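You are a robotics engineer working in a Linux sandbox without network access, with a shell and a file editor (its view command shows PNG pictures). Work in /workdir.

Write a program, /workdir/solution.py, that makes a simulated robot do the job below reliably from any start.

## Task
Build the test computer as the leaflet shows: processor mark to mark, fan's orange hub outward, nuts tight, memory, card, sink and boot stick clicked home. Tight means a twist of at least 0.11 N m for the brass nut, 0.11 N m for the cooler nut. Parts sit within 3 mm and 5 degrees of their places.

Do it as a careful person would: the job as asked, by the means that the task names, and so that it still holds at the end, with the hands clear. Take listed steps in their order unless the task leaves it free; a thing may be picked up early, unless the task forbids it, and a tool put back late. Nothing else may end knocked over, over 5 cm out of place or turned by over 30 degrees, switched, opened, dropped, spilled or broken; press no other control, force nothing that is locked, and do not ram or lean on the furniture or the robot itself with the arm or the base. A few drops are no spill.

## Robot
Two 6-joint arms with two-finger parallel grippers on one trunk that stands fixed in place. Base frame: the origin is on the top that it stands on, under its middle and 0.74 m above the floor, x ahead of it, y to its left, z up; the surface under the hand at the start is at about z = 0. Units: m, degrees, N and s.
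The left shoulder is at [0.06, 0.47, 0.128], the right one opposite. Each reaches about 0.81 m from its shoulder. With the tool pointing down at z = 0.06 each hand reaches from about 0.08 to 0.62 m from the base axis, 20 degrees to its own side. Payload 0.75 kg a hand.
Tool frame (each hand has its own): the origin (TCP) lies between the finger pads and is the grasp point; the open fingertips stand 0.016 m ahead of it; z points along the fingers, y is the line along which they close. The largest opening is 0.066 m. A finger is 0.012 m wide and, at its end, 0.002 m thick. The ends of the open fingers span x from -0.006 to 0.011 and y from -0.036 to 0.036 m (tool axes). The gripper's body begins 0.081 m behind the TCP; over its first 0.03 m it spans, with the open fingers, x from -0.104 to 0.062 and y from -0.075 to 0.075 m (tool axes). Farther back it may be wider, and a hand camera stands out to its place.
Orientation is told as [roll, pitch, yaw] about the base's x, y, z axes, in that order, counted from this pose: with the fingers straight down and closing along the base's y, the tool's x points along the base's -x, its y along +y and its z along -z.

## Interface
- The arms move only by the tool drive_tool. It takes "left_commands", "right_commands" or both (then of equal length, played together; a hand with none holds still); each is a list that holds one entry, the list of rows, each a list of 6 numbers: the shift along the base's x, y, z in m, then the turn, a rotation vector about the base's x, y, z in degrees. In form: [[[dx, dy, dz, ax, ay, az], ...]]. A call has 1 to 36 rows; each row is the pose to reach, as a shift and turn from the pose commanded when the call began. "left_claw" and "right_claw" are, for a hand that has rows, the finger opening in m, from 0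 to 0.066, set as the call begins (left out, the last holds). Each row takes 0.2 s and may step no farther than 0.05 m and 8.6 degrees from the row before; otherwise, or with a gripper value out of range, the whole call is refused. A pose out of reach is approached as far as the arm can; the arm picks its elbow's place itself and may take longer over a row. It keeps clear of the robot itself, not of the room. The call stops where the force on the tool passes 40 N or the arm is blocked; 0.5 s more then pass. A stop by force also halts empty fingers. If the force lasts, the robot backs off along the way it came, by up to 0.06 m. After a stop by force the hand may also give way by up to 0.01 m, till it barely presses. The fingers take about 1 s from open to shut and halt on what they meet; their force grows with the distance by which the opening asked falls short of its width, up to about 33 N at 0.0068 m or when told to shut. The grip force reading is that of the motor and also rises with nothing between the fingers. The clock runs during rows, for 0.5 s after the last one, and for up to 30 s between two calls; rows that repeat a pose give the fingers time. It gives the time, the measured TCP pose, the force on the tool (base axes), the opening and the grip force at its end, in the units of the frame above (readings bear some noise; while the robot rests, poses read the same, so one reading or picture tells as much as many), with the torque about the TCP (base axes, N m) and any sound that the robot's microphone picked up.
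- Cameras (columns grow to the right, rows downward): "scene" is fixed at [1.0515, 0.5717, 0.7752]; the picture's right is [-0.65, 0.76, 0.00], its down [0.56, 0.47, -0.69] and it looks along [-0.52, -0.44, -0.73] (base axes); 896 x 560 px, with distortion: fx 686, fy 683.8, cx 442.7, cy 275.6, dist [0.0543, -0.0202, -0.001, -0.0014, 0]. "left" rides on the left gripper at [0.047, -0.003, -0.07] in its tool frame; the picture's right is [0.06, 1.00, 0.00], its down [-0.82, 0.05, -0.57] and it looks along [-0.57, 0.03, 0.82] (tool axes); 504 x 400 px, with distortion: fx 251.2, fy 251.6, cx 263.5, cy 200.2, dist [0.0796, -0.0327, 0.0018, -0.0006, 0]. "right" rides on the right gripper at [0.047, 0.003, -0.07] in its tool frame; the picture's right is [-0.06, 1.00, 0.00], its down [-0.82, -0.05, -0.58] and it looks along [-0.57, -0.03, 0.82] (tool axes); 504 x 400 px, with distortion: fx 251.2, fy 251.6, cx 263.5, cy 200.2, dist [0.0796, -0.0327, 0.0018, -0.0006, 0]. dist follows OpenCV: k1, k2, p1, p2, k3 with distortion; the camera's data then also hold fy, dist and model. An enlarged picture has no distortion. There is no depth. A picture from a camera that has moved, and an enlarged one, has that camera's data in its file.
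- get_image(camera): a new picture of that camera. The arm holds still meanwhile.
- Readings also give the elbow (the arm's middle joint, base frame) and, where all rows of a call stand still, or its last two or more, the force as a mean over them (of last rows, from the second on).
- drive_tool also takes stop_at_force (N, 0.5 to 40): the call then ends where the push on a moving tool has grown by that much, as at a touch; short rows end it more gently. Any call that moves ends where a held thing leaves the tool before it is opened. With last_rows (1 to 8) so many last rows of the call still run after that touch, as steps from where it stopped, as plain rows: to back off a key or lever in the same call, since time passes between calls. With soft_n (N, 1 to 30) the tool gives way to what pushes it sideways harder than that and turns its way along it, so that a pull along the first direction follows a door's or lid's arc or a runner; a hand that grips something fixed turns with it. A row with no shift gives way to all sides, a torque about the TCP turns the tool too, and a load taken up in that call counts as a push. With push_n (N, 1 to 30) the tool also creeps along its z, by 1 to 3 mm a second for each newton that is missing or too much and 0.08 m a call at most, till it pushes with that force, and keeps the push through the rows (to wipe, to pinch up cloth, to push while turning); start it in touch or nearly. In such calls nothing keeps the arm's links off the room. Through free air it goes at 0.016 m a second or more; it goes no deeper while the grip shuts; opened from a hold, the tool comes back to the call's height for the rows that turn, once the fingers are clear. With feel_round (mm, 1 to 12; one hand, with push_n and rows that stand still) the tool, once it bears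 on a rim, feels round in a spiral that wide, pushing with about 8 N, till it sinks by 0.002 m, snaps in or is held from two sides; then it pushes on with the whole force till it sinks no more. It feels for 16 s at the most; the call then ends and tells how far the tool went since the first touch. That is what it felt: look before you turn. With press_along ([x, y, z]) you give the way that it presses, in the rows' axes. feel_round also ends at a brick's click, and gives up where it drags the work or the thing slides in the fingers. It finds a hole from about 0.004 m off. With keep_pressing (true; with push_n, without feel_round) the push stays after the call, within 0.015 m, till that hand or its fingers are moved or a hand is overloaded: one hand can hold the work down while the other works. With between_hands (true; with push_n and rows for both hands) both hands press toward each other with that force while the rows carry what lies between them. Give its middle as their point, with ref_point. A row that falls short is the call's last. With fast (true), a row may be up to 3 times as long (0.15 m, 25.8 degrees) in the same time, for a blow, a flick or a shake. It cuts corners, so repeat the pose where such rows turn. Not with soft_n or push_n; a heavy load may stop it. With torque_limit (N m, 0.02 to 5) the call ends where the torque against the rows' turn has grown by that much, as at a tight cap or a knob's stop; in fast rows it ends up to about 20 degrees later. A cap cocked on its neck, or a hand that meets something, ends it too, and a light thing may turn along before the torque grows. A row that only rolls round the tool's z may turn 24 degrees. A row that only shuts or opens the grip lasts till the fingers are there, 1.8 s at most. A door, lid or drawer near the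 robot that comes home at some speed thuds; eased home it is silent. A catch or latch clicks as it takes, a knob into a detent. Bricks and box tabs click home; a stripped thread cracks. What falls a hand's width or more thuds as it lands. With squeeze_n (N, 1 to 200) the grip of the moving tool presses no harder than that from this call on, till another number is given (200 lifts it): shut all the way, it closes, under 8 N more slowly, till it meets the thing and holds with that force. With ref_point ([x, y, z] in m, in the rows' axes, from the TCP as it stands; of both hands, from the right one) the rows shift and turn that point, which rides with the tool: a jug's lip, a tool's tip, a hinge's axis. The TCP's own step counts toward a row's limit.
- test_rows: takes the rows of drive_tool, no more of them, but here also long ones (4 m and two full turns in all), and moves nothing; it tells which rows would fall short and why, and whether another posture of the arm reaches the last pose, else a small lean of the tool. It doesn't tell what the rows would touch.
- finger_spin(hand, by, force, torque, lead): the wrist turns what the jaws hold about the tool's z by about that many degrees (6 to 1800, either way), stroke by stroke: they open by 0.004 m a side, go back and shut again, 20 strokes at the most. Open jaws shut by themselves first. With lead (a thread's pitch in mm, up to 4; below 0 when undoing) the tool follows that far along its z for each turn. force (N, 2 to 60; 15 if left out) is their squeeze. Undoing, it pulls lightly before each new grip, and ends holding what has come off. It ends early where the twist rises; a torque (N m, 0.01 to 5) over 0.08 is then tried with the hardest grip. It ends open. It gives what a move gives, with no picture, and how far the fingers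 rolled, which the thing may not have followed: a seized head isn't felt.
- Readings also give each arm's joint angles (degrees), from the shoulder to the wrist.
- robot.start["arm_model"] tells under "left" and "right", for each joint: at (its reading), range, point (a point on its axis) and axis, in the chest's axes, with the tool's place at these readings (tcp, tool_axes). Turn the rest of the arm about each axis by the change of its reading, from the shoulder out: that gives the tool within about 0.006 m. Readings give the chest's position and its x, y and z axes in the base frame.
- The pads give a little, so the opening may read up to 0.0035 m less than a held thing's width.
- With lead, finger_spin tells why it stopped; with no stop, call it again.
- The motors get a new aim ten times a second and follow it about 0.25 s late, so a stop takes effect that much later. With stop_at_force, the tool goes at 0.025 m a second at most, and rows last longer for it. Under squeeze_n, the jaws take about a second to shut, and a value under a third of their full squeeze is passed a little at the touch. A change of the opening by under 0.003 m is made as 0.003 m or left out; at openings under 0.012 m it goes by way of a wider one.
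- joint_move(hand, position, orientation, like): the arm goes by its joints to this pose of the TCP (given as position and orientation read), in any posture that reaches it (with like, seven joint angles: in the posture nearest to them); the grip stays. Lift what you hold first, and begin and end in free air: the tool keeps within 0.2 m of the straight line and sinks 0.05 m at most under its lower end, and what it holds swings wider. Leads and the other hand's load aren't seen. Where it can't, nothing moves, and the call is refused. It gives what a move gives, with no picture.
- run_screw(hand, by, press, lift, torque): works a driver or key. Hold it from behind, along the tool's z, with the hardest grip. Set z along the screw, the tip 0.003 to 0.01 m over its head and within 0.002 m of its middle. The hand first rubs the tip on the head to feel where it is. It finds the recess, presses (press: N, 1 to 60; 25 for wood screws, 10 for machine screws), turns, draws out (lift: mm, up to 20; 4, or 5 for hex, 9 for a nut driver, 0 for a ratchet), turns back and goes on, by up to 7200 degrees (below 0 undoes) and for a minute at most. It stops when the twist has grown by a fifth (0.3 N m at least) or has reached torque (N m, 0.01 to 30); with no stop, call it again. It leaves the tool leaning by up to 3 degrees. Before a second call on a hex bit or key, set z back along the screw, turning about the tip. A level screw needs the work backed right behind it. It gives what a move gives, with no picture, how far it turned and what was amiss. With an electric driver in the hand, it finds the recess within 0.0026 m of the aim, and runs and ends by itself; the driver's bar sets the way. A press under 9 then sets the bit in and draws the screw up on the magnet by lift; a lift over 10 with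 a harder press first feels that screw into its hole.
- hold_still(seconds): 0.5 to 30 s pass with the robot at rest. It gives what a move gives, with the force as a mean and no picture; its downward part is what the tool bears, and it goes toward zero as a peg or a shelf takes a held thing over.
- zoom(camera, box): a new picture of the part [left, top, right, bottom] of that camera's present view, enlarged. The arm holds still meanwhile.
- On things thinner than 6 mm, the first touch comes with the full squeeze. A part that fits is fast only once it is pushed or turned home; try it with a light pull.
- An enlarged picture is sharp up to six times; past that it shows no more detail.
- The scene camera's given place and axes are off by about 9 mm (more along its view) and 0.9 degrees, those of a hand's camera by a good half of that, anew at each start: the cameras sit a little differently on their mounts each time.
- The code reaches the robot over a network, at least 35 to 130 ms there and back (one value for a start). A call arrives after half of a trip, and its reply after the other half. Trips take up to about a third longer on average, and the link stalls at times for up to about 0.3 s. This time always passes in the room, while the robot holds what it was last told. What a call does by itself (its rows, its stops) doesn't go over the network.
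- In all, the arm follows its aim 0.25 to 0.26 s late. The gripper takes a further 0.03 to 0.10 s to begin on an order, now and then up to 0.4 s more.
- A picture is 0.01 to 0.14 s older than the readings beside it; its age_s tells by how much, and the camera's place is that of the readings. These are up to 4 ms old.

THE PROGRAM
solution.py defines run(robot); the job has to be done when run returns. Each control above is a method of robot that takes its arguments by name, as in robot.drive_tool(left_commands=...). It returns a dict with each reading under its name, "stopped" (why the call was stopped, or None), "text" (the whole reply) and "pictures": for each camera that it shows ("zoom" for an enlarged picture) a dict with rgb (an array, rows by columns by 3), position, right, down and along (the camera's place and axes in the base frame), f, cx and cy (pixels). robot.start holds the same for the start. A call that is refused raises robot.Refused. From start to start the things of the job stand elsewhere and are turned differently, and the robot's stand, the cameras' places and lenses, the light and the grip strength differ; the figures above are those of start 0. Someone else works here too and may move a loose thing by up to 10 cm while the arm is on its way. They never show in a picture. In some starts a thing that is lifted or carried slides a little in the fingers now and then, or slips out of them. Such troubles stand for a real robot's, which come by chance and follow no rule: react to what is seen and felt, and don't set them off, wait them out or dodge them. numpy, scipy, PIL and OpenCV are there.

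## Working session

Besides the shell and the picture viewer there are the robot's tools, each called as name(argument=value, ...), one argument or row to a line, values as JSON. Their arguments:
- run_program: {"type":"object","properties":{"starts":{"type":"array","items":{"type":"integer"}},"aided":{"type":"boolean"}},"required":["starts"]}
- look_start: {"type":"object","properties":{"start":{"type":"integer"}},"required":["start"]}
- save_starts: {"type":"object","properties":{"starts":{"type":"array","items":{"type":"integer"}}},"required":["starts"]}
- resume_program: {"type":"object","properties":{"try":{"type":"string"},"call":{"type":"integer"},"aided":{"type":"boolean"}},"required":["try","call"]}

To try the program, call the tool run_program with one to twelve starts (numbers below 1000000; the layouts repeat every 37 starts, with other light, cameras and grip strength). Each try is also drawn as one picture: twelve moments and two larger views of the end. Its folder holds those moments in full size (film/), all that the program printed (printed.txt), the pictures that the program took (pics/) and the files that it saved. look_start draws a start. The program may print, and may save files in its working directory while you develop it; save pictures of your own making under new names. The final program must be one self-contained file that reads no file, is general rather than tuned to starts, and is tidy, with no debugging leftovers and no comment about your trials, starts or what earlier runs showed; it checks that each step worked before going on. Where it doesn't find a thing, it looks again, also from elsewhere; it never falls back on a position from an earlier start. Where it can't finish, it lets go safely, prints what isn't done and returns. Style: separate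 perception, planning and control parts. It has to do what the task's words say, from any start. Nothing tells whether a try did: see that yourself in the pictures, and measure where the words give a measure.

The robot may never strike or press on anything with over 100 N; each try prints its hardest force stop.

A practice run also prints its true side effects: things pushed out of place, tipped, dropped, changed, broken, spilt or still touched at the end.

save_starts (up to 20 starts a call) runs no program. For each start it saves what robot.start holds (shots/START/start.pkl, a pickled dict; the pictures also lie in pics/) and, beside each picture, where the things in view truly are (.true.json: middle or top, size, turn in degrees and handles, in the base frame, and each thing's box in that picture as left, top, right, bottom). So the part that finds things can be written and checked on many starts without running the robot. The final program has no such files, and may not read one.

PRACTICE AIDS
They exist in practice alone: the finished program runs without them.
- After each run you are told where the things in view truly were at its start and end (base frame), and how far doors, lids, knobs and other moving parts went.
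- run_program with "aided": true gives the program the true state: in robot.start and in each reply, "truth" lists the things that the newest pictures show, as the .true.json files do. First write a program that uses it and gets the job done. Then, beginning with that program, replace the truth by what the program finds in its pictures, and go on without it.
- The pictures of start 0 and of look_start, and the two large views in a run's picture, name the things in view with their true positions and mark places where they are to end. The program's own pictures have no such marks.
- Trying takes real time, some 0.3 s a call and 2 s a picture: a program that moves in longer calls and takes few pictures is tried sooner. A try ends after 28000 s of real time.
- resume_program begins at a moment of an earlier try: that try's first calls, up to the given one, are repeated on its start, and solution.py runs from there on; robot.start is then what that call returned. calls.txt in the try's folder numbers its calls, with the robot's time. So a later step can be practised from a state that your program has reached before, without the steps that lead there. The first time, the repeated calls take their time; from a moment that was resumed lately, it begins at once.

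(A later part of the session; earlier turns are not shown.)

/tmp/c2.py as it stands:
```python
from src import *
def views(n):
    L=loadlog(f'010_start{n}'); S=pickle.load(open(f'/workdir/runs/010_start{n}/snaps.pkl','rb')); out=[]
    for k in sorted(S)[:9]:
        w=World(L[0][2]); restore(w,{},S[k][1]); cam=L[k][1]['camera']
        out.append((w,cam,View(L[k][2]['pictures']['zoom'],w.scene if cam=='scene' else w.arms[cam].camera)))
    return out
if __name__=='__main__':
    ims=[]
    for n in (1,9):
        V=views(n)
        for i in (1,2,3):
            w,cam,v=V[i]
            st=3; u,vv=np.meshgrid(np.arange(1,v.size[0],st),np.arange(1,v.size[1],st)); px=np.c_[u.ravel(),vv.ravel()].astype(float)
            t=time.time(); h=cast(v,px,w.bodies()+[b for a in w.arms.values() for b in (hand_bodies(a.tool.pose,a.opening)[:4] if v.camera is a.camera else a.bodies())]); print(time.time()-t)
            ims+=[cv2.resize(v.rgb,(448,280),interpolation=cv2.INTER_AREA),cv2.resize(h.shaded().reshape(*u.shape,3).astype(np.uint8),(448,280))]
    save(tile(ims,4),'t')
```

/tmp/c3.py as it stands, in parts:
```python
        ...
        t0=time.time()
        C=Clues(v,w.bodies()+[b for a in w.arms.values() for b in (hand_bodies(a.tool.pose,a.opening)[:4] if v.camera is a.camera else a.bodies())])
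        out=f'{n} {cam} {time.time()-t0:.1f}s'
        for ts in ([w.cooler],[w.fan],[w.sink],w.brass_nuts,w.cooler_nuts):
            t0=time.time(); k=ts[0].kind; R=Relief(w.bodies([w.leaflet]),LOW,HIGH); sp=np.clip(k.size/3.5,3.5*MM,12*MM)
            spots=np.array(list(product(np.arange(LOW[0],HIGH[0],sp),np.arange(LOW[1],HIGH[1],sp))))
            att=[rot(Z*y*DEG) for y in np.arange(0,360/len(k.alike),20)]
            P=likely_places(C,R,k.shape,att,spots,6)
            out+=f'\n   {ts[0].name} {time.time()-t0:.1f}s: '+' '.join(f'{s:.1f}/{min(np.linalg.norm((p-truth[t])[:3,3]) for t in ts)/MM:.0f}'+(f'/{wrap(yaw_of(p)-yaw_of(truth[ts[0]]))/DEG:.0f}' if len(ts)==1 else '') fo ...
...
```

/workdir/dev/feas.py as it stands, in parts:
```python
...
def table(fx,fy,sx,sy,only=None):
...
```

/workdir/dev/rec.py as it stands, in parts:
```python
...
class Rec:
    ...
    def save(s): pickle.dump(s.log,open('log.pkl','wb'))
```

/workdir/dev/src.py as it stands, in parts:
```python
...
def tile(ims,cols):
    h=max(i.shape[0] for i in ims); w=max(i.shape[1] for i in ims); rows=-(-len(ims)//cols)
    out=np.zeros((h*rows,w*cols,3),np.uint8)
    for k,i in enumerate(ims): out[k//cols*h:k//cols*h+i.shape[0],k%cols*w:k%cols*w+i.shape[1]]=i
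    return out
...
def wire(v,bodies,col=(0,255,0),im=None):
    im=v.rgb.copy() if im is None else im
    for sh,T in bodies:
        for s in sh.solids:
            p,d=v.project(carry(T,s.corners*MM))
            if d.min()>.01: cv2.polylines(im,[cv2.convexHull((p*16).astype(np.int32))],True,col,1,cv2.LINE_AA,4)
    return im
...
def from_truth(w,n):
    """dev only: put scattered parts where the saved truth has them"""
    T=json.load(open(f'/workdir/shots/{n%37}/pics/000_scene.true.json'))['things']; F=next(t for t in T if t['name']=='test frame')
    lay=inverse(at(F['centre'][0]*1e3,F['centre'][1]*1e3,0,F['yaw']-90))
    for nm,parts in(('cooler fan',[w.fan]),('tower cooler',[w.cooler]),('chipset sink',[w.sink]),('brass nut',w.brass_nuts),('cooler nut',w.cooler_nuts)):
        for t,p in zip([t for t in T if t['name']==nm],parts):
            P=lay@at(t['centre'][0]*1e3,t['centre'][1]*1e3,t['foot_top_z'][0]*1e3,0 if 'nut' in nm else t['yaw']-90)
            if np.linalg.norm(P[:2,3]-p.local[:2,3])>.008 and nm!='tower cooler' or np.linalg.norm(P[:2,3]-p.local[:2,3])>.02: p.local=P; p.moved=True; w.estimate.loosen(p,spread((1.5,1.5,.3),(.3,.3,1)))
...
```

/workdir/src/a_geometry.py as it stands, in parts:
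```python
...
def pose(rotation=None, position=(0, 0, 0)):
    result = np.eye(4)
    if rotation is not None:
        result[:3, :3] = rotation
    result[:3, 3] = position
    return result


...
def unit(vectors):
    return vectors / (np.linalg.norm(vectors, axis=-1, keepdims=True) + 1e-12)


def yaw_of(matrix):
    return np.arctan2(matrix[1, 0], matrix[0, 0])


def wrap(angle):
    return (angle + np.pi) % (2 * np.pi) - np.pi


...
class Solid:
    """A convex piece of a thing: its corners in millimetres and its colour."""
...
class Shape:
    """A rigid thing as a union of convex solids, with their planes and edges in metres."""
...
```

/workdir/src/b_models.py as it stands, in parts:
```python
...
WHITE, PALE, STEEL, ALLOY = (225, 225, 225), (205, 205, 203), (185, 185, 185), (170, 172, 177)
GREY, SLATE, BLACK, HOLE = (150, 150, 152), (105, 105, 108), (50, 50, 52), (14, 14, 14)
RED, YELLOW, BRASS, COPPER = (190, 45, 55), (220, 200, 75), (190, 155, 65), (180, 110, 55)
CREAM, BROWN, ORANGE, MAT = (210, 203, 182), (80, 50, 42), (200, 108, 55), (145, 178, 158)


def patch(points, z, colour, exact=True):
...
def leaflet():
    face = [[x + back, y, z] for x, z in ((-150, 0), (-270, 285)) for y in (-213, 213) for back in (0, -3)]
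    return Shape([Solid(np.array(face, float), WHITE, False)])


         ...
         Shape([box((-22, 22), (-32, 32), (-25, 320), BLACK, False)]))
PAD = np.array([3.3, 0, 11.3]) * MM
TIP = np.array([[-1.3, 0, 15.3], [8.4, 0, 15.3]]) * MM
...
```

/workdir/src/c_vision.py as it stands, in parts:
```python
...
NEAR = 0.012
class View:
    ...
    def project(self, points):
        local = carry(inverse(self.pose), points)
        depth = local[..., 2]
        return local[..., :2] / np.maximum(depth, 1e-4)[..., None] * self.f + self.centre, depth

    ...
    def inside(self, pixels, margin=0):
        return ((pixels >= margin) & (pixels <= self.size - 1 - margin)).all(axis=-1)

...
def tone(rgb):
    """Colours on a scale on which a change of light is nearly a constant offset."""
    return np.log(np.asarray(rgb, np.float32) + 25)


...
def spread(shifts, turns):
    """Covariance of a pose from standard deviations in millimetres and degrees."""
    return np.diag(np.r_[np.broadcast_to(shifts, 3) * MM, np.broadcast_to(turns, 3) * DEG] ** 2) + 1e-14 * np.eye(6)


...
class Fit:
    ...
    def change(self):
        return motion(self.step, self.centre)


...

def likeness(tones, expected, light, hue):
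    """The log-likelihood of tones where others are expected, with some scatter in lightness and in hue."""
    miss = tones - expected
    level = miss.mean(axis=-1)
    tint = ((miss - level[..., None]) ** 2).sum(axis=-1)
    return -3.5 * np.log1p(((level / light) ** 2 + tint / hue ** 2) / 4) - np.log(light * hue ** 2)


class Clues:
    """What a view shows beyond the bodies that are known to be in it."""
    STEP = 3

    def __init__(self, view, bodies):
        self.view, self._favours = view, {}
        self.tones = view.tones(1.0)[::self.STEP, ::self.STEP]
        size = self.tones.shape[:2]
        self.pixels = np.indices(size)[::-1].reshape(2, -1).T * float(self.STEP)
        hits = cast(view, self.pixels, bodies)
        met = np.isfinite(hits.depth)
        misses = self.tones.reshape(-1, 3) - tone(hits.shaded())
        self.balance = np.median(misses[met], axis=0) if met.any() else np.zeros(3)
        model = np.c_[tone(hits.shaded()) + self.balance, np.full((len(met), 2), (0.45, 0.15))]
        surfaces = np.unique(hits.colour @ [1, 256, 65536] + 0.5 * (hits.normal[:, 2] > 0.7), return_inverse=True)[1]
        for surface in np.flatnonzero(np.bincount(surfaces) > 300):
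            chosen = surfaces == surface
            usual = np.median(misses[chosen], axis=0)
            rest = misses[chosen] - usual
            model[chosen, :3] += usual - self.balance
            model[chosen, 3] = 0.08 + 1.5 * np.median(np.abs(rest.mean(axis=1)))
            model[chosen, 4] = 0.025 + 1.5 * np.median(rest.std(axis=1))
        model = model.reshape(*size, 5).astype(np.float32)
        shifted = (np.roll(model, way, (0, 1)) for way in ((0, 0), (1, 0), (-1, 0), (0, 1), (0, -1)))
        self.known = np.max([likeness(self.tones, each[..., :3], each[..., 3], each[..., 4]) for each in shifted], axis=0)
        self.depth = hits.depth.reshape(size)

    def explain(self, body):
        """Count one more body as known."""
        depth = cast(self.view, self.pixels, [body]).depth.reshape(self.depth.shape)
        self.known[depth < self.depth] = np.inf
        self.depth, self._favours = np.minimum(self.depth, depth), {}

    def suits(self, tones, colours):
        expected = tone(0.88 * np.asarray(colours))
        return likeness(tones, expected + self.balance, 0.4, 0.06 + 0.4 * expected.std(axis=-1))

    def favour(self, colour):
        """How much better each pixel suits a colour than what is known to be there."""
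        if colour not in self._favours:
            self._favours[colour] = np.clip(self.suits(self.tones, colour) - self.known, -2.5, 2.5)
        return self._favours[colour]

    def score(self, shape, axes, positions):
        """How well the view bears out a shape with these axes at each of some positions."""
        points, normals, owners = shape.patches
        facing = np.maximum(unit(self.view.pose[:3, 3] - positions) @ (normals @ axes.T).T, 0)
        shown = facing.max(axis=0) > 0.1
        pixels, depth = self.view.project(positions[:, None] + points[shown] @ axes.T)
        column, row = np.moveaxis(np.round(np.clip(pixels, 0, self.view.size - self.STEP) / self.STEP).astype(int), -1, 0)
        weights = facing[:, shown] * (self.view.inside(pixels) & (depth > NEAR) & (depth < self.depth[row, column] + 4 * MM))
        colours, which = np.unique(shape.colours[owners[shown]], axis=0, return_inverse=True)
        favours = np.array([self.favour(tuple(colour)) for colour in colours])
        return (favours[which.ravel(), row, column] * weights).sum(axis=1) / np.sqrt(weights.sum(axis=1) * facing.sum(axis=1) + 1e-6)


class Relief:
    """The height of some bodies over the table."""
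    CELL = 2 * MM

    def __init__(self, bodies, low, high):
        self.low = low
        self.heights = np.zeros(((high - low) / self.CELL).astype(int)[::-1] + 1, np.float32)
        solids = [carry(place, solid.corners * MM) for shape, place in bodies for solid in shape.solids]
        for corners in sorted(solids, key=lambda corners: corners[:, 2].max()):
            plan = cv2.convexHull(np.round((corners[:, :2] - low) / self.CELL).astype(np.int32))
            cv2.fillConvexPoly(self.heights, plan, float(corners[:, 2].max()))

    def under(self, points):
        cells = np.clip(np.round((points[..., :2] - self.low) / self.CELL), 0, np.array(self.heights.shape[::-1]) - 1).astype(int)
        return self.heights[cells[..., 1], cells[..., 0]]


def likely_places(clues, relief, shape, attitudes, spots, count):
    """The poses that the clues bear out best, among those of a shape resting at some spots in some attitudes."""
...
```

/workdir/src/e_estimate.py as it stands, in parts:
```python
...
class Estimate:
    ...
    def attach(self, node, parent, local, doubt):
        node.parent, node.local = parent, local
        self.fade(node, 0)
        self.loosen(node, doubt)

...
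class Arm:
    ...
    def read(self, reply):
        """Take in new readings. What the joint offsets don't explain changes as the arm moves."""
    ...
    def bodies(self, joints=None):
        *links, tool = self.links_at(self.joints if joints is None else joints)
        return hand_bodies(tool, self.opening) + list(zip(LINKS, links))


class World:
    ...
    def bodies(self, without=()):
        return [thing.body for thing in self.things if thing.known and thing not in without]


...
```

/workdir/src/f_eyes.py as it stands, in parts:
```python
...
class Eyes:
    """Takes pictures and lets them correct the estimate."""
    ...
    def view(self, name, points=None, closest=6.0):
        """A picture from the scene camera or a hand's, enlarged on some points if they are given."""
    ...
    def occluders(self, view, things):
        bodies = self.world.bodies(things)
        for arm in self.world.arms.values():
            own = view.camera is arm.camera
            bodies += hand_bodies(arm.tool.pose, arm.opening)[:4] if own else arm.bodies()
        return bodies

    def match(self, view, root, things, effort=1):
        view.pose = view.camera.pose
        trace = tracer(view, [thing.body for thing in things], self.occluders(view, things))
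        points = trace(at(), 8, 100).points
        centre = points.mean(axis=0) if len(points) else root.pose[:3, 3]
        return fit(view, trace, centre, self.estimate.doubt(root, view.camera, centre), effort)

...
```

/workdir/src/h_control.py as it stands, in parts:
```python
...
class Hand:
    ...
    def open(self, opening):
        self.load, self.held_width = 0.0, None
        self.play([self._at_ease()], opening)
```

```bash
cd /workdir && cat > /tmp/ed.py <<'E'
def sub(f,a,b,n=1):
    f='/workdir/src/'+f if not f.startswith('/') else f
    s=open(f).read(); assert s.count(a)>=1,(f,a); assert n!=1 or s.count(a)==1,(f,a,s.count(a)); open(f,'w').write(s.replace(a,b))
def cut(f,a,b,new):
    """replace from the start of a up to (not including) b"""
    f='/workdir/src/'+f; s=open(f).read(); assert s.count(a)==1,(f,a,s.count(a)); i=s.index(a); j=len(s) if b is None else s.index(b,i+1); open(f,'w').write(s[:i]+new+s[j:])
E
cp /tmp/ed.py dev/ed.py && cat > /tmp/e1.py <<'E'
from ed import *
cut('c_vision.py','    def suits(self','class Relief','''    def suits(self, tones, colours):
        expected = tone(0.88 * np.asarray(colours))
        return likeness(tones, expected + self.balance, 0.4, 0.06 + 0.4 * expected.std(axis=-1))

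    def favour(self, colour):
        """How much better each pixel suits a colour than what is known to be there."""
        if colour not in self._favours:
            suits = self.suits(self.tones, colour)
            if colour in SHINY:
                suits = np.maximum(suits, self.suits(self.tones, 0.25 * np.array(colour) + 0.75 * 270) - 0.5)
            self._favours[colour] = np.clip(suits - self.known, -2.5, 2.5)
        return self._favours[colour]

    def _cells(self, pixels):
        column, row = np.moveaxis(np.round(np.clip(pixels, 0, self.view.size - self.STEP) / self.STEP).astype(int), -1, 0)
        return row, column

    def score(self, shape, axes, positions):
        """How well the view bears out a shape with these axes at each of some positions, and nothing like it round it."""
        points, normals, owners = shape.patches
        facing = np.maximum(unit(self.view.pose[:3, 3] - positions) @ (normals @ axes.T).T, 0)
        shown = facing.max(axis=0) > 0.1
        pixels, depth = self.view.project(positions[:, None] + points[shown] @ axes.T)
        cells = self._cells(pixels)
        weights = facing[:, shown] * (self.view.inside(pixels) & (depth > NEAR) & (depth < self.depth[cells] + 4 * MM))
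        colours, which = np.unique(shape.colours[owners[shown]], axis=0, return_inverse=True)
        favours = np.array([self.favour(tuple(colour)) for colour in colours])
        scores = (favours[(which.ravel(), *cells)] * weights).sum(axis=1) / np.sqrt(weights.sum(axis=1) * facing.sum(axis=1) + 1e-6)
        good = np.flatnonzero(scores > 0.2)
        if len(good):
            ways = np.array([rot(Z * turn)[0, :2] for turn in np.arange(0, 360, 22.5) * DEG])
            rim = np.take_along_axis(pixels[good], (pixels[good] @ ways.T).argmax(axis=1)[..., None], axis=1)
            ring = rim + ways * (2 * self.STEP + 0.08 * np.ptp(rim, axis=1).max(axis=1))[:, None, None]
            scores[good] -= np.maximum(favours.max(axis=0)[self._cells(ring)], 0).mean(axis=1) * np.minimum(scores[good] / 2, 1)
        return scores


''')
sub('b_models.py','''MAT = (210, 203, 182), (80, 50, 42), (200, 108, 55), (145, 178, 158)
''','''MAT = (210, 203, 182), (80, 50, 42), (200, 108, 55), (145, 178, 158)
SHINY = (BRASS, COPPER, STEEL)
''')
sub('b_models.py','''    return Shape([Solid(np.array(face, float), WHITE, False)])''','''    return Shape([Solid(np.array(face, float), WHITE, False), box((-300, -150), (-213, 213), (0, 4), WHITE, False)])''')
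sub('b_models.py','''PAD = np.array''','''PLINTH = Shape([rod((0, 0), 112, (-128, -108), BLACK, exact=False), rod((0, 0), 65, (-108, 20), BLACK, exact=False)])
PAD = np.array''')
E
./py /tmp/e1.py && sed -i 's/Relief(w.bodies(\[w.leaflet\])/Relief(w.bodies()+pl/; s/C=Clues(v,w.bodies()+/pl=[(PLINTH,a.shoulder.pose) for a in w.arms.values()]; C=Clues(v,w.bodies()+pl+/; s/spots,6)/spots,4)/' /tmp/c3.py && ./py /tmp/c3.py | sed 's/^   //' | paste - - - - - - | sed 's/tower cooler/TC/; s/chipset sink/S/; s/brass nut/BN/; s/cooler nut/CN/; s/[0-9.]*s://g'
cat > /tmp/c4.py <<'E'
import sys; sys.path.insert(0,'/tmp')
from c2 import *
ims=[]
for n in (1,3,5,12):
    w,cam,v=views(n)[1]; ims.append(wire(v,[w.leaflet.body,(Shape(w.table.shape.solids[:1]),at())]+[(PLINTH,a.shoulder.pose) for a in w.arms.values()]))
save(tile(ims,2),'t')
E
./py /tmp/c4.py
```

```text
0 scene 0.2s	TC  0.9/186/-180 0.7/161/-140 0.6/152/-80 0.6/127/100	fan  2.2/11/88 1.7/6/168 1.6/9/-92 1.6/29/88	S  2.4/3/160 2.4/3/40 2.3/3/0 2.1/4/100	BN  2.5/0 2.4/1 1.2/259 1.2/256	CN  1.8/169 1.7/175 1.3/795 1.2/190
0 left 0.2s	TC  0.3/343/40 0.3/264/-80 0.3/247/-180	fan  	S  1.6/4/0 1.4/4/160 1.2/8/60 1.2/9/120	BN  2.5/1 2.4/15 2.3/0 1.0/97	CN  1.0/2 0.8/159 0.7/1 0.7/143
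1 scene 0.2s	TC  0.8/196/-120 0.7/193/140 0.6/173/-60 0.6/206/-160	fan  1.8/12/54 1.8/1/14 1.7/1/-166 1.7/50/-126	S  2.5/1/-166 2.2/1/154 2.2/1/-126 1.8/1/94	BN  2.5/1 2.3/1 2.3/69 1.4/296	CN  2.0/2 1.9/74 1.2/2 1.0/537
1 left 0.2s	TC  1.0/582/80 1.0/623/-180 0.9/532/40 0.9/532/-40	fan  1.3/592/134 0.9/605/134 0.9/592/-46 0.9/687/134	S  2.3/1/174 1.8/6/-146 1.8/1/134 1.7/6/94	BN  2.4/1 2.4/69 2.3/1 1.1/76	CN  2.1/76 2.0/2 1.3/76 1.2/1
3 scene 0.2s	TC  0.9/29/136 0.8/5/-4 0.7/19/-124 0.6/19/-44	fan  	S  2.4/3/160 2.3/4/0 2.3/3/40 2.2/4/120	BN  2.4/153 2.4/0 1.4/3 1.2/160	CN  2.1/2 1.6/190 1.5/194 1.4/10
3 left 0.1s	TC  0.8/496/-24 0.8/469/76 0.8/496/-104 0.8/572/-44	fan  0.4/40/-100 0.4/73/60 0.4/79/-100 0.3/773/-120	S  2.4/3/160 2.2/4/20 2.0/4/80 1.9/4/120	BN  2.3/0 1.1/527 1.1/491 1.0/520	CN  1.4/1 1.0/236 0.9/204 0.8/214
5 scene 0.1s	TC  0.5/1/0 0.5/193/140 0.3/571/20 0.3/601/40	fan  1.6/9/6 1.4/9/-34 1.3/4/166 1.2/13/126	S  2.2/3/40 2.1/4/0 2.1/3/160 1.9/4/120	BN  1.3/111 1.3/65 1.2/111 1.1/111	CN  1.3/249 1.2/225 0.7/231 0.7/220
5 left 0.2s	TC  0.7/455/20 0.7/532/20 0.7/502/160 0.6/515/-120	fan  0.3/322/126	S  2.3/4/0 2.2/3/40 2.2/3/160 2.1/9/120	BN  2.4/1 2.4/36 2.3/0 1.0/8	CN  1.7/38 1.5/1 1.4/2 1.1/141
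9 scene 0.1s	TC  0.7/1/0 0.4/26/-140 0.3/656/20 0.3/552/-140	fan  0.6/433/20 0.4/406/0	S  2.3/3/0 2.1/4/40 2.1/3/160 2.0/3/120	BN  1.3/86 1.2/108 1.1/122 1.1/114	CN  0.9/252 0.9/227 0.8/292 0.8/285
9 left 0.1s	TC  1.2/632/120 1.1/592/80 1.0/572/120 1.0/552/-120	fan  0.9/453/-60 0.7/435/-40 0.6/37/60 0.6/452/120	S  2.3/3/20 2.1/6/160 2.0/3/60 1.9/4/100	BN  2.2/36 2.2/3 2.2/4 2.0/15	CN  1.5/2 1.2/38 1.2/222 1.1/125
12 scene 0.1s	TC  0.8/1/0 0.4/592/-160 0.4/586/-40 0.3/527/40	fan  0.7/122/0 0.4/470/-140 0.4/461/40	S  2.3/4/20 2.1/3/140 2.0/4/60 1.8/4/100	BN  1.3/114 1.2/110 1.2/86 1.2/112	CN  1.5/257 1.4/283 0.8/263 0.8/252
12 left 0.2s	TC  1.0/582/80 0.9/513/20 0.8/542/140 0.8/542/-120	fan  1.4/443/-60 1.0/419/-60 0.9/555/-60 0.9/470/-60	S  2.3/3/20 2.1/6/160 2.0/3/60 1.9/3/100	BN  2.4/36 2.4/1 2.4/0 1.6/212	CN  2.1/2 2.0/75 1.6/2 0.9/256
```

View /workdir/pics/t.png

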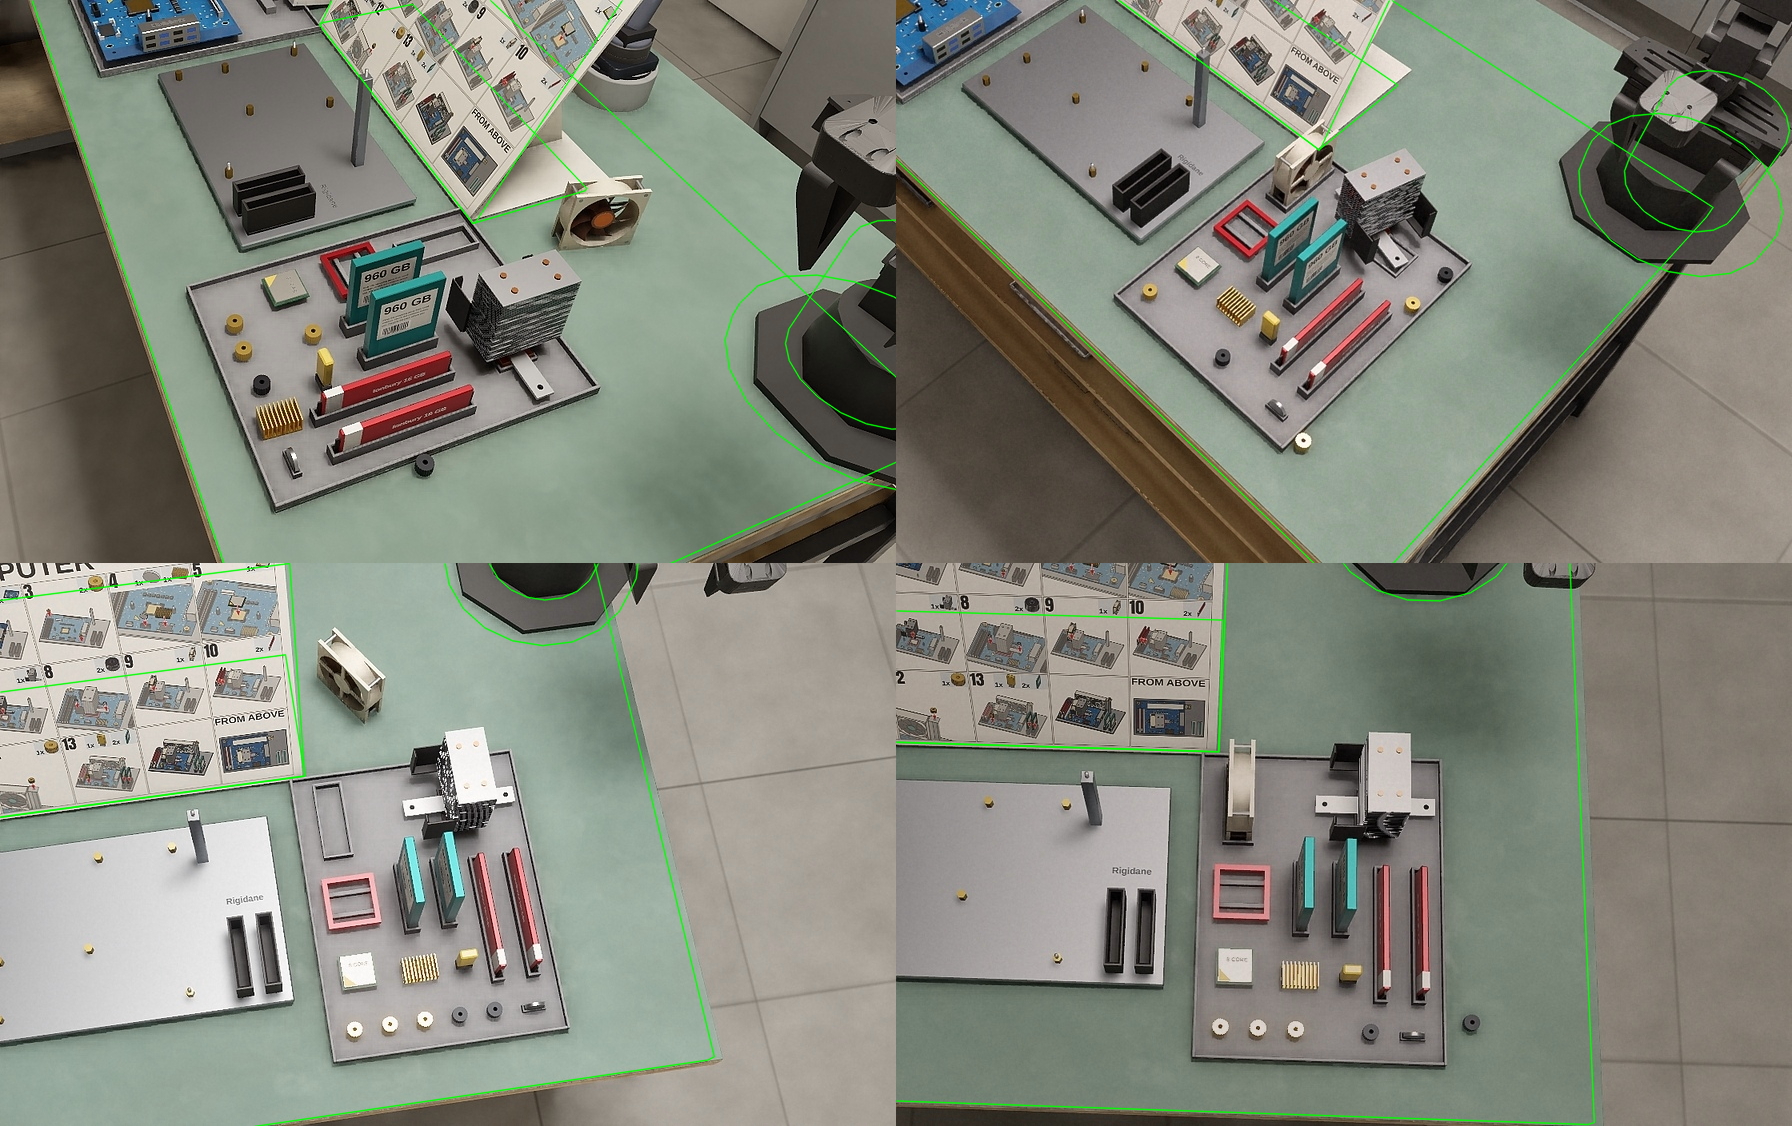

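```bash
cd /workdir && sed -i 's/box((-300, -150), (-213, 213), (0, 4)/box((-335, -150), (-213, 213), (0, 4)/' src/b_models.py && cat > /tmp/c5.py <<'E'
import sys; sys.path.insert(0,'/tmp')
from c2 import *
ims=[]
for n in (5,0):
    w,cam,v=views(n)[1]; from_truth(w,n); loose=w.brass_nuts+w.cooler_nuts+[w.sink,w.fan,w.cooler]
    for t in loose: t.known=False
    pl=[(PLINTH,a.shoulder.pose) for a in w.arms.values()]; C=Clues(v,w.bodies()+pl+[b for a in w.arms.values() for b in a.bodies()])
    print(C.balance,[ (np.round(t.pose[:3,3]/MM),C.score(t.shape,t.pose[:3,:3],t.pose[None,:3,3])) for t in loose])
    ims.append(cv2.resize(v.rgb,(598,374)))
    for c in (BRASS,BLACK): ims.append(cv2.resize(np.repeat(((C.favour(c)+2.5)*51).astype(np.uint8)[...,None],3,2),(598,374),interpolation=0))
save(tile(ims,3),'t')
E
./py /tmp/c5.py
```

```text
[ 0.07 -0.    0.03] [(array([145., 222.,   4.]), array([-0.85])), (array([145., 259.,   4.]), array([-0.37])), (array([-72., 279.,   4.]), array([-2.49])), (array([145., 333.,   4.]), array([-1.41])), (array([145., 370.,   4.]), array([-0.59])), (array([ 90., 300.,   4.]), array([2.32])), (array([-243.,  277.,    0.]), array([2.05])), (array([-90., 375.,   4.]), array([0.48]))]
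[-0.06 -0.07 -0.03] [(array([145., 222.,   4.]), array([2.47])), (array([145., 259.,   4.]), array([2.4])), (array([-72., 279.,   4.]), array([-0.58])), (array([145., 333.,   4.]), array([0.74])), (array([145., 370.,   4.]), array([0.5])), (array([ 90., 300.,   4.]), array([2.5])), (array([-218.,  273.,    0.]), array([1.55])), (array([-90., 375.,   4.]), array([-0.07]))]
```

View /workdir/pics/t.png

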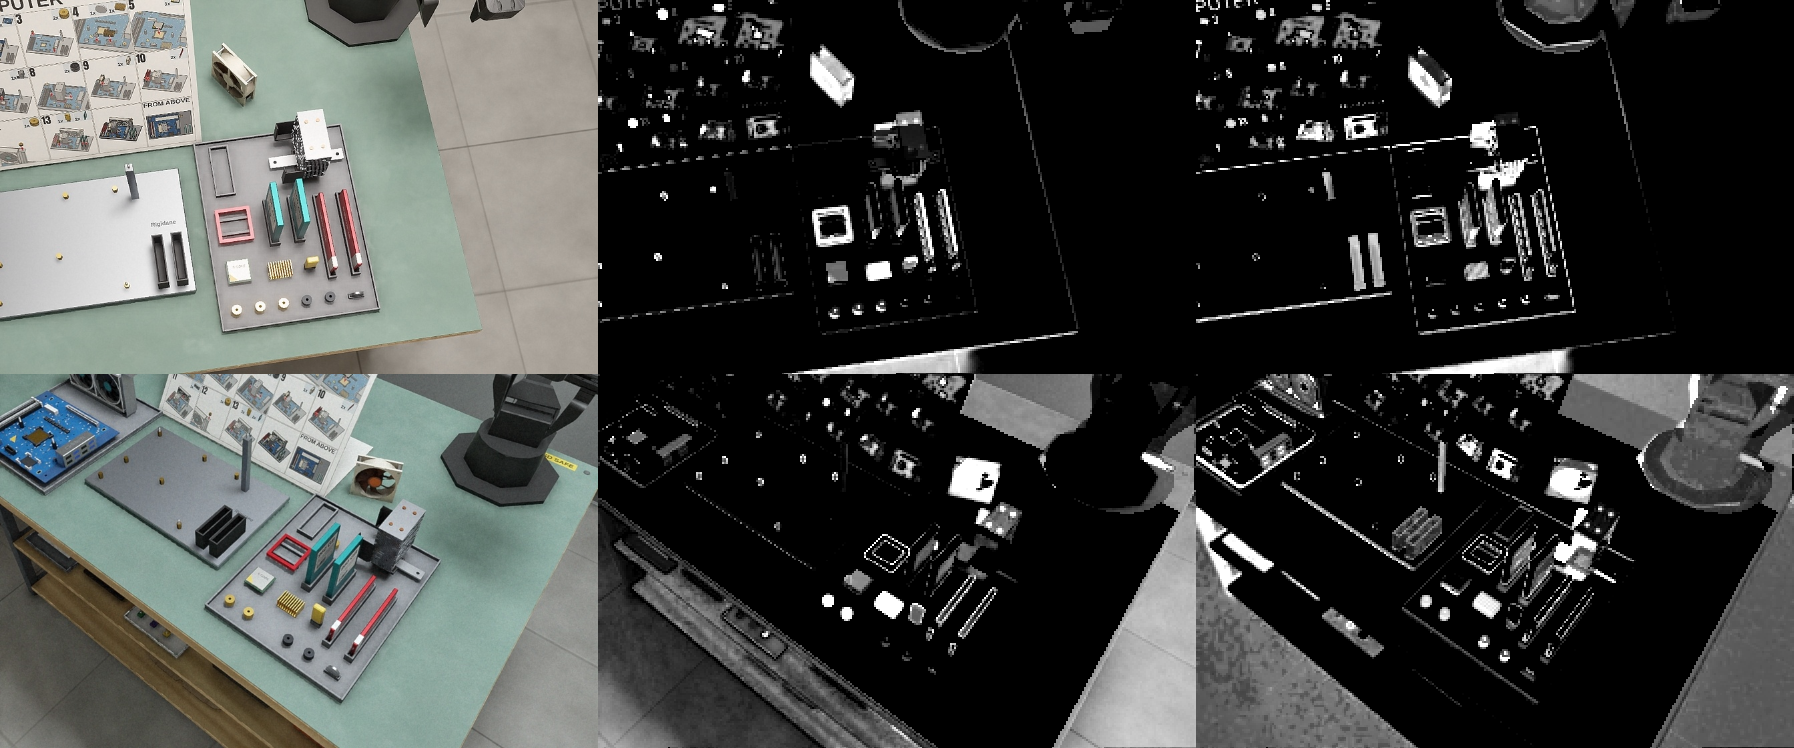

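```bash
cd /workdir && cat > /tmp/e1.py <<'E'
from ed import *
cut('c_vision.py','def likeness(','class Clues','''def likeness(tones, expected, light, hue):
    """The log-likelihood of tones where others are expected, with some scatter in lightness and in hue. Shadows darken."""
    miss = tones - expected
    level = miss.mean(axis=-1)
    tint = ((miss - level[..., None]) ** 2).sum(axis=-1)
    level = level / (light + 0.07 * (level < 0))
    return -8 * np.log1p(level ** 2 / 15) - 3 * np.log1p(tint / hue ** 2 / 4) - np.log(light * hue ** 2)


''')
cut('c_vision.py','    def suits(self','    def _cells','''    def suits(self, tones, colours):
        expected = tone(0.88 * np.asarray(colours))
        return likeness(tones, expected + self.balance, 0.33, 0.045 + 0.4 * expected.std(axis=-1))

    def favour(self, colour):
        """How much better each pixel suits a colour, with or without glare, than what is known to be there."""
        if colour not in self._favours:
            glaring = 0.25 * np.array(colour) + 200 if colour in SHINY else np.array(colour) + 35
            suits = np.maximum(self.suits(self.tones, colour), self.suits(self.tones, glaring) - 0.5)
            self._favours[colour] = np.clip(suits - self.known, -2.5, 2.5)
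        return self._favours[colour]

''')
sub('c_vision.py','model[chosen, 3] = 0.08 + 1.5','model[chosen, 3] = 0.05 + 1.5')
sub('c_vision.py','model[chosen, 4] = 0.025 + 1.5','model[chosen, 4] = 0.035 + 1.5')
sub('c_vision.py','np.full((len(met), 2), (0.45, 0.15))]','np.full((len(met), 2), (0.4, 0.12))]')
sub('c_vision.py','''        self.depth = hits.depth.reshape(size)
''','''        self.known[~met.reshape(size)] = 4
        self.depth = hits.depth.reshape(size)
''')
E
./py /tmp/e1.py; ./py /tmp/c5.py >/dev/null; ./py /tmp/c3.py | sed 's/^   //' | paste - - - - - - | sed 's/tower cooler/TC/; s/chipset sink/S/; s/brass nut/BN/; s/cooler nut/CN/; s/[0-9.]*s://g'
```

```text
0 scene 0.1s	TC  0.6/187/-180 0.5/135/100 0.4/795/-80 0.4/11/160	fan  2.2/11/88 1.7/9/-92 1.6/6/-172 1.4/6/148	S  2.4/3/40 2.4/3/160 2.2/3/0 2.1/3/120	BN  2.4/1 2.4/0 1.0/15 0.6/8	CN  1.9/169 1.7/175 1.4/795 1.2/172
0 left 0.1s	TC  0.8/348/-20 0.8/366/-60 0.8/350/100 0.7/361/0	fan  0.8/461/-92 0.8/505/-72 0.7/442/-112 0.6/440/-112	S  1.5/4/0 1.4/4/160 1.2/8/60 1.1/9/120	BN  2.4/15 2.4/1 2.3/0 1.0/97	CN  1.3/2 1.1/1 0.8/150 0.8/159
1 scene 0.1s	TC  0.5/33/100 0.5/236/-160 0.5/17/-180 0.5/642/-20	fan  1.9/50/-126 1.7/1/14 1.7/1/54 1.6/36/54	S  2.5/1/-166 2.2/1/154 2.1/1/-106 1.6/1/94	BN  2.4/1 2.3/1 2.2/69 0.9/72	CN  2.1/2 1.3/2 0.9/537 0.8/159
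1 left 0.2s	TC  0.7/323/-120 0.7/308/80 0.5/334/20 0.5/318/-180	fan  0.9/513/-146 0.8/482/-166 0.6/443/14 0.6/502/34	S  2.3/1/174 1.8/6/-146 1.7/6/94 1.7/25/-166	BN  2.4/1 2.3/69 2.2/1 1.1/192	CN  2.0/2 1.3/1 1.1/14 1.0/240
3 scene 0.1s	TC  1.1/29/136 1.0/5/-4 0.9/31/-124 0.8/19/-44	fan  	S  2.4/3/160 2.3/3/0 2.2/3/40 2.2/4/120	BN  2.2/153 2.2/4 1.8/2 1.2/160	CN  2.1/2 1.8/193 1.7/194 1.5/192
3 left 0.1s	TC  1.0/412/-84 1.0/405/56 0.9/606/-44 0.9/405/-124	fan  0.8/322/160 0.8/322/-20 0.5/342/-180 0.4/342/0	S  2.4/3/160 2.2/3/20 2.0/4/80 1.9/4/120	BN  2.3/0 1.3/527 1.2/491 1.0/520	CN  1.5/1 1.1/236 1.0/116 0.9/124
5 scene 0.1s	TC  1.0/1/0 0.5/193/140	fan  1.7/9/6 1.5/13/126 1.5/4/166 1.5/9/-34	S  1.6/3/160 1.6/4/0 1.5/3/40 1.3/4/120	BN  1.4/111 1.1/65 1.1/110 1.0/111	CN  1.3/249 1.2/225 1.0/231 0.9/207
5 left 0.2s	TC  0.9/449/40 0.9/467/-140 0.8/458/140 0.8/467/80	fan  1.0/478/146 0.9/478/-34 0.7/443/-34 0.6/467/146	S  2.3/4/0 2.2/3/40 2.2/3/160 2.1/9/120	BN  2.4/1 2.3/36 2.3/0 1.0/8	CN  1.6/1 1.4/2 1.0/141 0.9/127
9 scene 0.1s	TC  1.1/1/0 0.8/26/-140 0.5/35/-180 0.3/16/60	fan  0.6/433/20 0.3/406/0	S  1.9/3/20 1.8/3/160 1.7/3/120 1.6/4/60	BN  1.5/3 1.1/92 1.0/107 0.9/123	CN  0.9/257 0.8/227 0.8/292 0.8/218
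9 left 0.2s	TC  1.1/632/120 0.9/541/120 0.8/596/80 0.7/584/160	fan  1.0/392/20 0.9/326/0 0.7/365/-160 0.6/37/60	S  2.2/3/20 2.1/6/160 1.9/3/80 1.8/3/120	BN  2.2/36 2.1/4 2.1/3 2.0/15	CN  1.7/2 1.2/222 1.2/132 1.1/125
12 scene 0.1s	TC  1.3/1/0 0.4/11/160 0.4/43/100 0.3/42/-40	fan  0.6/122/0	S  2.1/4/0 1.8/3/40 1.8/3/140 1.7/4/80	BN  1.3/110 1.2/114 1.0/112 1.0/86	CN  1.5/257 1.4/283 1.0/265 1.0/235
12 left 0.2s	TC  0.8/319/-120 0.8/334/80 0.7/319/40 0.7/258/120	fan  0.9/359/0 0.8/315/-20 0.7/324/-40 0.7/378/20	S  2.3/4/0 2.2/3/40 2.1/6/160 1.9/3/80	BN  2.4/1 2.3/36 2.3/0 1.6/212	CN  2.0/2 1.7/2 1.0/452 0.9/445
```

View /workdir/pics/t.png

```text
The path /workdir/pics/t.png does not exist. Please provide a valid path.
```

```bash
cd /workdir && cat > /tmp/c6.py <<'E'
import sys; sys.path.insert(0,'/tmp')
from c2 import *
LOW,HIGH=np.array([-.33,-.56]),np.array([.225,.56])
for n in (0,1,3,5,9,12):
    V=views(n)
    for i in (1,3,4):
        w,cam,v=V[i]; from_truth(w,n); loose=w.brass_nuts+w.cooler_nuts+[w.sink,w.fan,w.cooler]; E=Eyes.__new__(Eyes); E.world=w; E.estimate=w.estimate
        truth={t:t.pose for t in loose}
        for t in loose: t.known=False
        pl=[(PLINTH,a.shoulder.pose) for a in w.arms.values()]; C=Clues(v,E.occluders(v,[])+pl)
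        out=f'{n} {cam}'
        for ts in ([w.cooler],[w.fan],[w.sink],w.brass_nuts,w.cooler_nuts):
            k=ts[0].kind; R=Relief(w.bodies()+pl,LOW,HIGH); sp=np.clip(k.size/3.5,3.5*MM,12*MM)
            spots=np.array(list(product(np.arange(LOW[0],HIGH[0],sp),np.arange(LOW[1],HIGH[1],sp))))
            P=likely_places(C,R,k.shape,[rot(Z*y*DEG) for y in np.arange(0,360/len(k.alike),20)],spots,4)
            out+=f' |{ts[0].name[-7:]}:'; t=ts[0]
            for s,p in P:
                if s<.6: continue
                w.estimate.attach(t,w.table,p,spread((sp/MM*.7,sp/MM*.7,1),(1,1,10))); F=E.match(v,t,[t],2); q=F.change@p
                d=min(np.linalg.norm((q-truth[x])[:3,3]) for x in ts)/MM
                out+=f' {"*" if d<5 else ""}{C.score(k.shape,q[:3,:3],q[None,:3,3])[0]:.1f}/{F.support:.2f}/{F.count}'+(f'/{wrap(yaw_of(q)-yaw_of(truth[t]))/DEG:.0f}' if len(ts)==1 and d<5 else f'({d:.0f})' if d>5 and F.support>.5 else '')
            for t in ts: t.known=True; t.local=truth[t]
            for t in ts[:len(ts)==1]: C.explain(t.body)
        print(out,flush=True)
E
time ./py /tmp/c6.py
```

```text
0 scene | cooler: |fan: 0.6/0.32/185 1.4/0.32/120 *1.9/0.71/196/-180 *1.9/0.71/196/180 |et sink: *2.2/0.54/123/45 *2.4/0.86/125/179 *2.4/0.82/127/0 *2.0/0.50/128/125 |ass nut: *2.4/0.85/25 *2.4/0.84/24 1.0/0.00/0 *2.5/0.80/25 |ler nut: 1.7/0.52/25(171) 1.7/0.48/23 1.4/0.51/11(796) 1.8/0.42/25
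0 left | cooler: 0.7/0.31/116 0.6/0.23/72 0.2/0.13/209 0.5/0.25/331 |fan: 0.8/0.19/93 0.4/0.34/91 0.4/0.25/145 0.6/0.29/97 |et sink: *1.5/0.76/36/-1 *1.5/0.59/35/173 *0.9/0.29/74/59 *1.4/0.33/74/120 |ass nut: 2.3/0.82/30(15) *2.2/0.53/20 *2.2/0.56/18 1.0/0.00/0 |ler nut: *1.5/0.61/19 *1.0/0.44/20 0.7/0.32/24 0.8/0.52/29(156)
0 left | cooler: 0.4/0.38/127 0.4/0.19/200 0.6/0.24/249 0.7/0.23/244 |fan: 0.5/0.29/118 0.1/0.20/220 0.6/0.36/130 0.1/0.24/226 |et sink: *2.3/0.82/166/-0 1.9/0.58/166(10) *2.1/0.82/171/179 1.7/0.36/154 |ass nut: *2.0/0.71/27 *1.8/0.78/29 *2.0/0.72/27 *2.0/0.70/27 |ler nut: *1.5/0.70/25 *1.3/0.73/23 *1.4/0.66/23 0.9/0.17/35
1 scene | cooler: |fan: 1.4/0.38/101 *1.7/0.70/260/0 1.1/0.38/243 1.2/0.33/201 |et sink: *2.4/0.82/252/179 *2.3/0.76/259/178 1.7/0.55/164(8) 1.1/0.56/170(5) |ass nut: *2.4/0.82/25 *2.4/0.79/27 2.2/0.73/26(69) 2.3/0.71/26(70) |ler nut: *2.2/0.93/27 *1.5/0.80/31 1.0/0.31/16 0.8/0.00/0
1 left | cooler: 0.6/0.13/227 0.1/0.32/189 |fan: 0.0/0.15/120 0.6/0.25/63 0.1/0.30/42 |et sink: *2.4/0.63/92/179 *2.4/0.59/91/-179 1.6/0.51/35(7) 2.3/0.57/96(19) |ass nut: *2.3/0.70/18 2.4/0.91/22(70) *2.3/0.77/17 1.1/0.88/30(193) |ler nut: *2.1/0.88/30 *1.3/0.86/20 1.7/0.71/33(13) 1.0/0.56/14(241)
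1 left | cooler: 1.1/0.13/212 1.1/0.13/280 0.9/0.14/293 1.2/0.15/264 |fan: -1.0/0.06/89 |et sink: 0.6/0.27/163 |ass nut: *2.5/0.86/41 *2.4/0.92/36 *2.5/0.83/41 *2.4/0.89/36 |ler nut: 1.0/0.50/35(168) 0.8/0.47/33 0.9/0.45/35 0.8/0.41/34
3 scene | cooler: 0.9/0.38/352 *1.0/0.73/438/0 0.8/0.34/441 *0.9/0.72/438/0 |fan: |et sink: *2.4/0.84/123/179 *2.5/0.80/124/-1 *2.4/0.59/125/18 *2.2/0.48/124/132 |ass nut: 2.3/0.93/23(154) *2.4/0.96/23 *1.6/0.81/27 2.4/0.84/23(157) |ler nut: *1.9/0.91/23 1.6/0.21/23 1.2/0.12/23 0.5/0.30/23
3 left | cooler: 1.0/0.20/158 0.4/0.19/289 0.8/0.37/174 0.1/0.22/185 |fan: -0.1/0.22/172 0.3/0.22/171 |et sink: *2.5/0.75/147/179 *2.5/0.77/145/1 1.7/0.46/125 1.7/0.48/99 |ass nut: *2.3/0.80/15 1.3/0.00/0 1.2/0.00/0 1.0/0.00/0 |ler nut: *2.0/0.81/25 1.1/0.60/15(238) 1.1/0.50/23 0.9/0.40/23
3 left | cooler: 0.8/0.10/85 0.5/0.10/172 |fan: -0.1/0.06/79 |et sink: |ass nut: *2.4/0.86/36 |ler nut: 1.0/0.46/36 1.4/0.45/41 0.9/0.43/37 1.0/0.34/32
5 scene | cooler: *1.0/0.78/457/0 |fan: *2.3/0.78/218/-0 1.2/0.35/209 *2.1/0.79/217/180 *2.3/0.78/218/-0 |et sink: *1.3/0.82/113/179 1.4/0.81/112(5) *1.5/0.67/116/6 *1.3/0.54/112/116 |ass nut: 0.9/0.55/26(114) 1.0/0.48/25 0.9/0.47/26 0.9/0.44/27 |ler nut: 1.2/0.39/26 1.3/0.51/26(226) 0.8/0.50/26(229) 0.8/0.40/26
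5 left | cooler: 1.1/0.15/177 0.6/0.12/154 0.5/0.47/37 0.9/0.14/174 |fan: 0.1/0.24/101 0.3/0.25/102 -0.1/0.24/106 0.6/0.29/161 |et sink: *2.3/0.73/63/-5 *2.3/0.64/99/16 *1.6/0.61/49/165 *2.0/0.40/81/120 |ass nut: *2.4/0.68/16 2.2/0.66/18(37) *2.3/0.75/15 0.6/0.51/16(9) |ler nut: *1.8/0.84/20 *1.6/0.83/23 1.0/0.59/23(142) 0.7/0.36/20
5 left | cooler: 0.2/0.07/190 0.7/0.12/263 0.3/0.13/426 0.4/0.12/302 |fan: 0.4/0.27/34 -0.1/0.25/222 1.0/0.35/133 0.5/0.67/25(472) |et sink: *1.4/0.75/149/-1 *0.4/0.52/101/86 *1.2/0.76/144/178 0.4/0.43/138 |ass nut: 2.3/0.87/32(37) *2.2/0.85/30 *2.2/0.85/30 2.3/0.83/32(37) |ler nut: 1.0/0.41/42 1.1/0.42/37 0.2/0.50/37 1.1/0.35/34
9 scene | cooler: *1.0/0.77/410/-0 0.7/0.35/333 |fan: |et sink: *2.1/0.80/144/2 *2.0/0.83/141/-179 1.2/0.48/99 *1.6/0.55/110/33 |ass nut: *1.4/0.94/27 1.1/0.55/25(90) 0.8/0.48/25 0.9/0.00/0 |ler nut: 0.8/0.41/26 0.7/0.37/26 0.8/0.00/0 0.6/0.47/26
9 left | cooler: 1.0/0.56/53(629) 0.7/0.42/145 0.4/0.49/150 0.7/0.52/48(583) |fan: -0.7/0.14/88 0.2/0.17/30 -1.4/0.18/83 0.4/0.35/110 |et sink: *2.1/0.65/81/4 *2.3/0.65/87/-179 *1.9/0.41/118/68 *1.7/0.43/142/108 |ass nut: 2.3/0.80/18(37) *2.3/0.70/17 *2.1/0.85/10 2.0/0.79/12(16) |ler nut: *1.7/0.88/22 1.2/0.73/15(220) 1.0/0.56/25(131) 1.3/0.70/12(140)
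9 left | cooler: 0.9/0.33/207 0.2/0.33/296 0.6/0.30/223 0.7/0.29/150 |fan: |et sink: 1.2/0.41/53 1.0/0.52/26(159) 0.7/0.44/36 0.7/0.37/28 |ass nut: *2.3/0.88/36 *2.0/0.92/16 *2.0/0.91/15 1.6/0.84/27(37) |ler nut: 0.6/0.20/32 0.9/0.40/37 1.3/0.38/47 1.0/0.79/16(145)
12 scene | cooler: *1.2/0.77/469/-0 |fan: |et sink: *1.6/0.75/39/1 *1.7/0.59/118/18 0.7/0.48/60 *1.5/0.51/135/89 |ass nut: 0.7/0.50/26 1.1/0.53/27(115) 0.4/0.36/26 0.9/0.39/27 |ler nut: 1.5/0.44/27 1.3/0.46/28 0.7/0.48/28 0.9/0.48/28
12 left | cooler: 0.5/0.11/247 0.6/0.11/173 -0.3/0.13/324 0.3/0.39/85 |fan: -0.5/0.17/91 -0.5/0.36/70 0.8/0.06/89 0.8/0.12/160 |et sink: *2.3/0.74/61/2 *2.3/0.58/115/14 *2.2/0.59/64/167 1.1/0.42/129 |ass nut: *2.4/0.90/18 2.4/0.89/18(37) *2.3/0.82/15 1.7/0.88/26(212) |ler nut: *2.1/0.88/26 *1.7/0.87/24 0.9/0.09/7 0.9/0.00/0
12 left | cooler: 0.5/0.04/255 0.9/0.03/328 0.7/0.09/285 0.8/0.01/428 |fan: 0.8/0.00/128 -0.5/0.05/219 |et sink: *1.8/0.79/350/0 *1.9/0.79/352/180 *1.4/0.35/322/136 *1.6/0.34/325/65 |ass nut: *2.3/0.91/34 2.3/0.86/36(37) *1.9/0.90/11 0.7/0.00/0 |ler nut: 1.2/0.34/31 0.9/0.42/31 0.8/0.46/33
real	1m46.670s
user	1m39.404s
sys	0m7.564s
```

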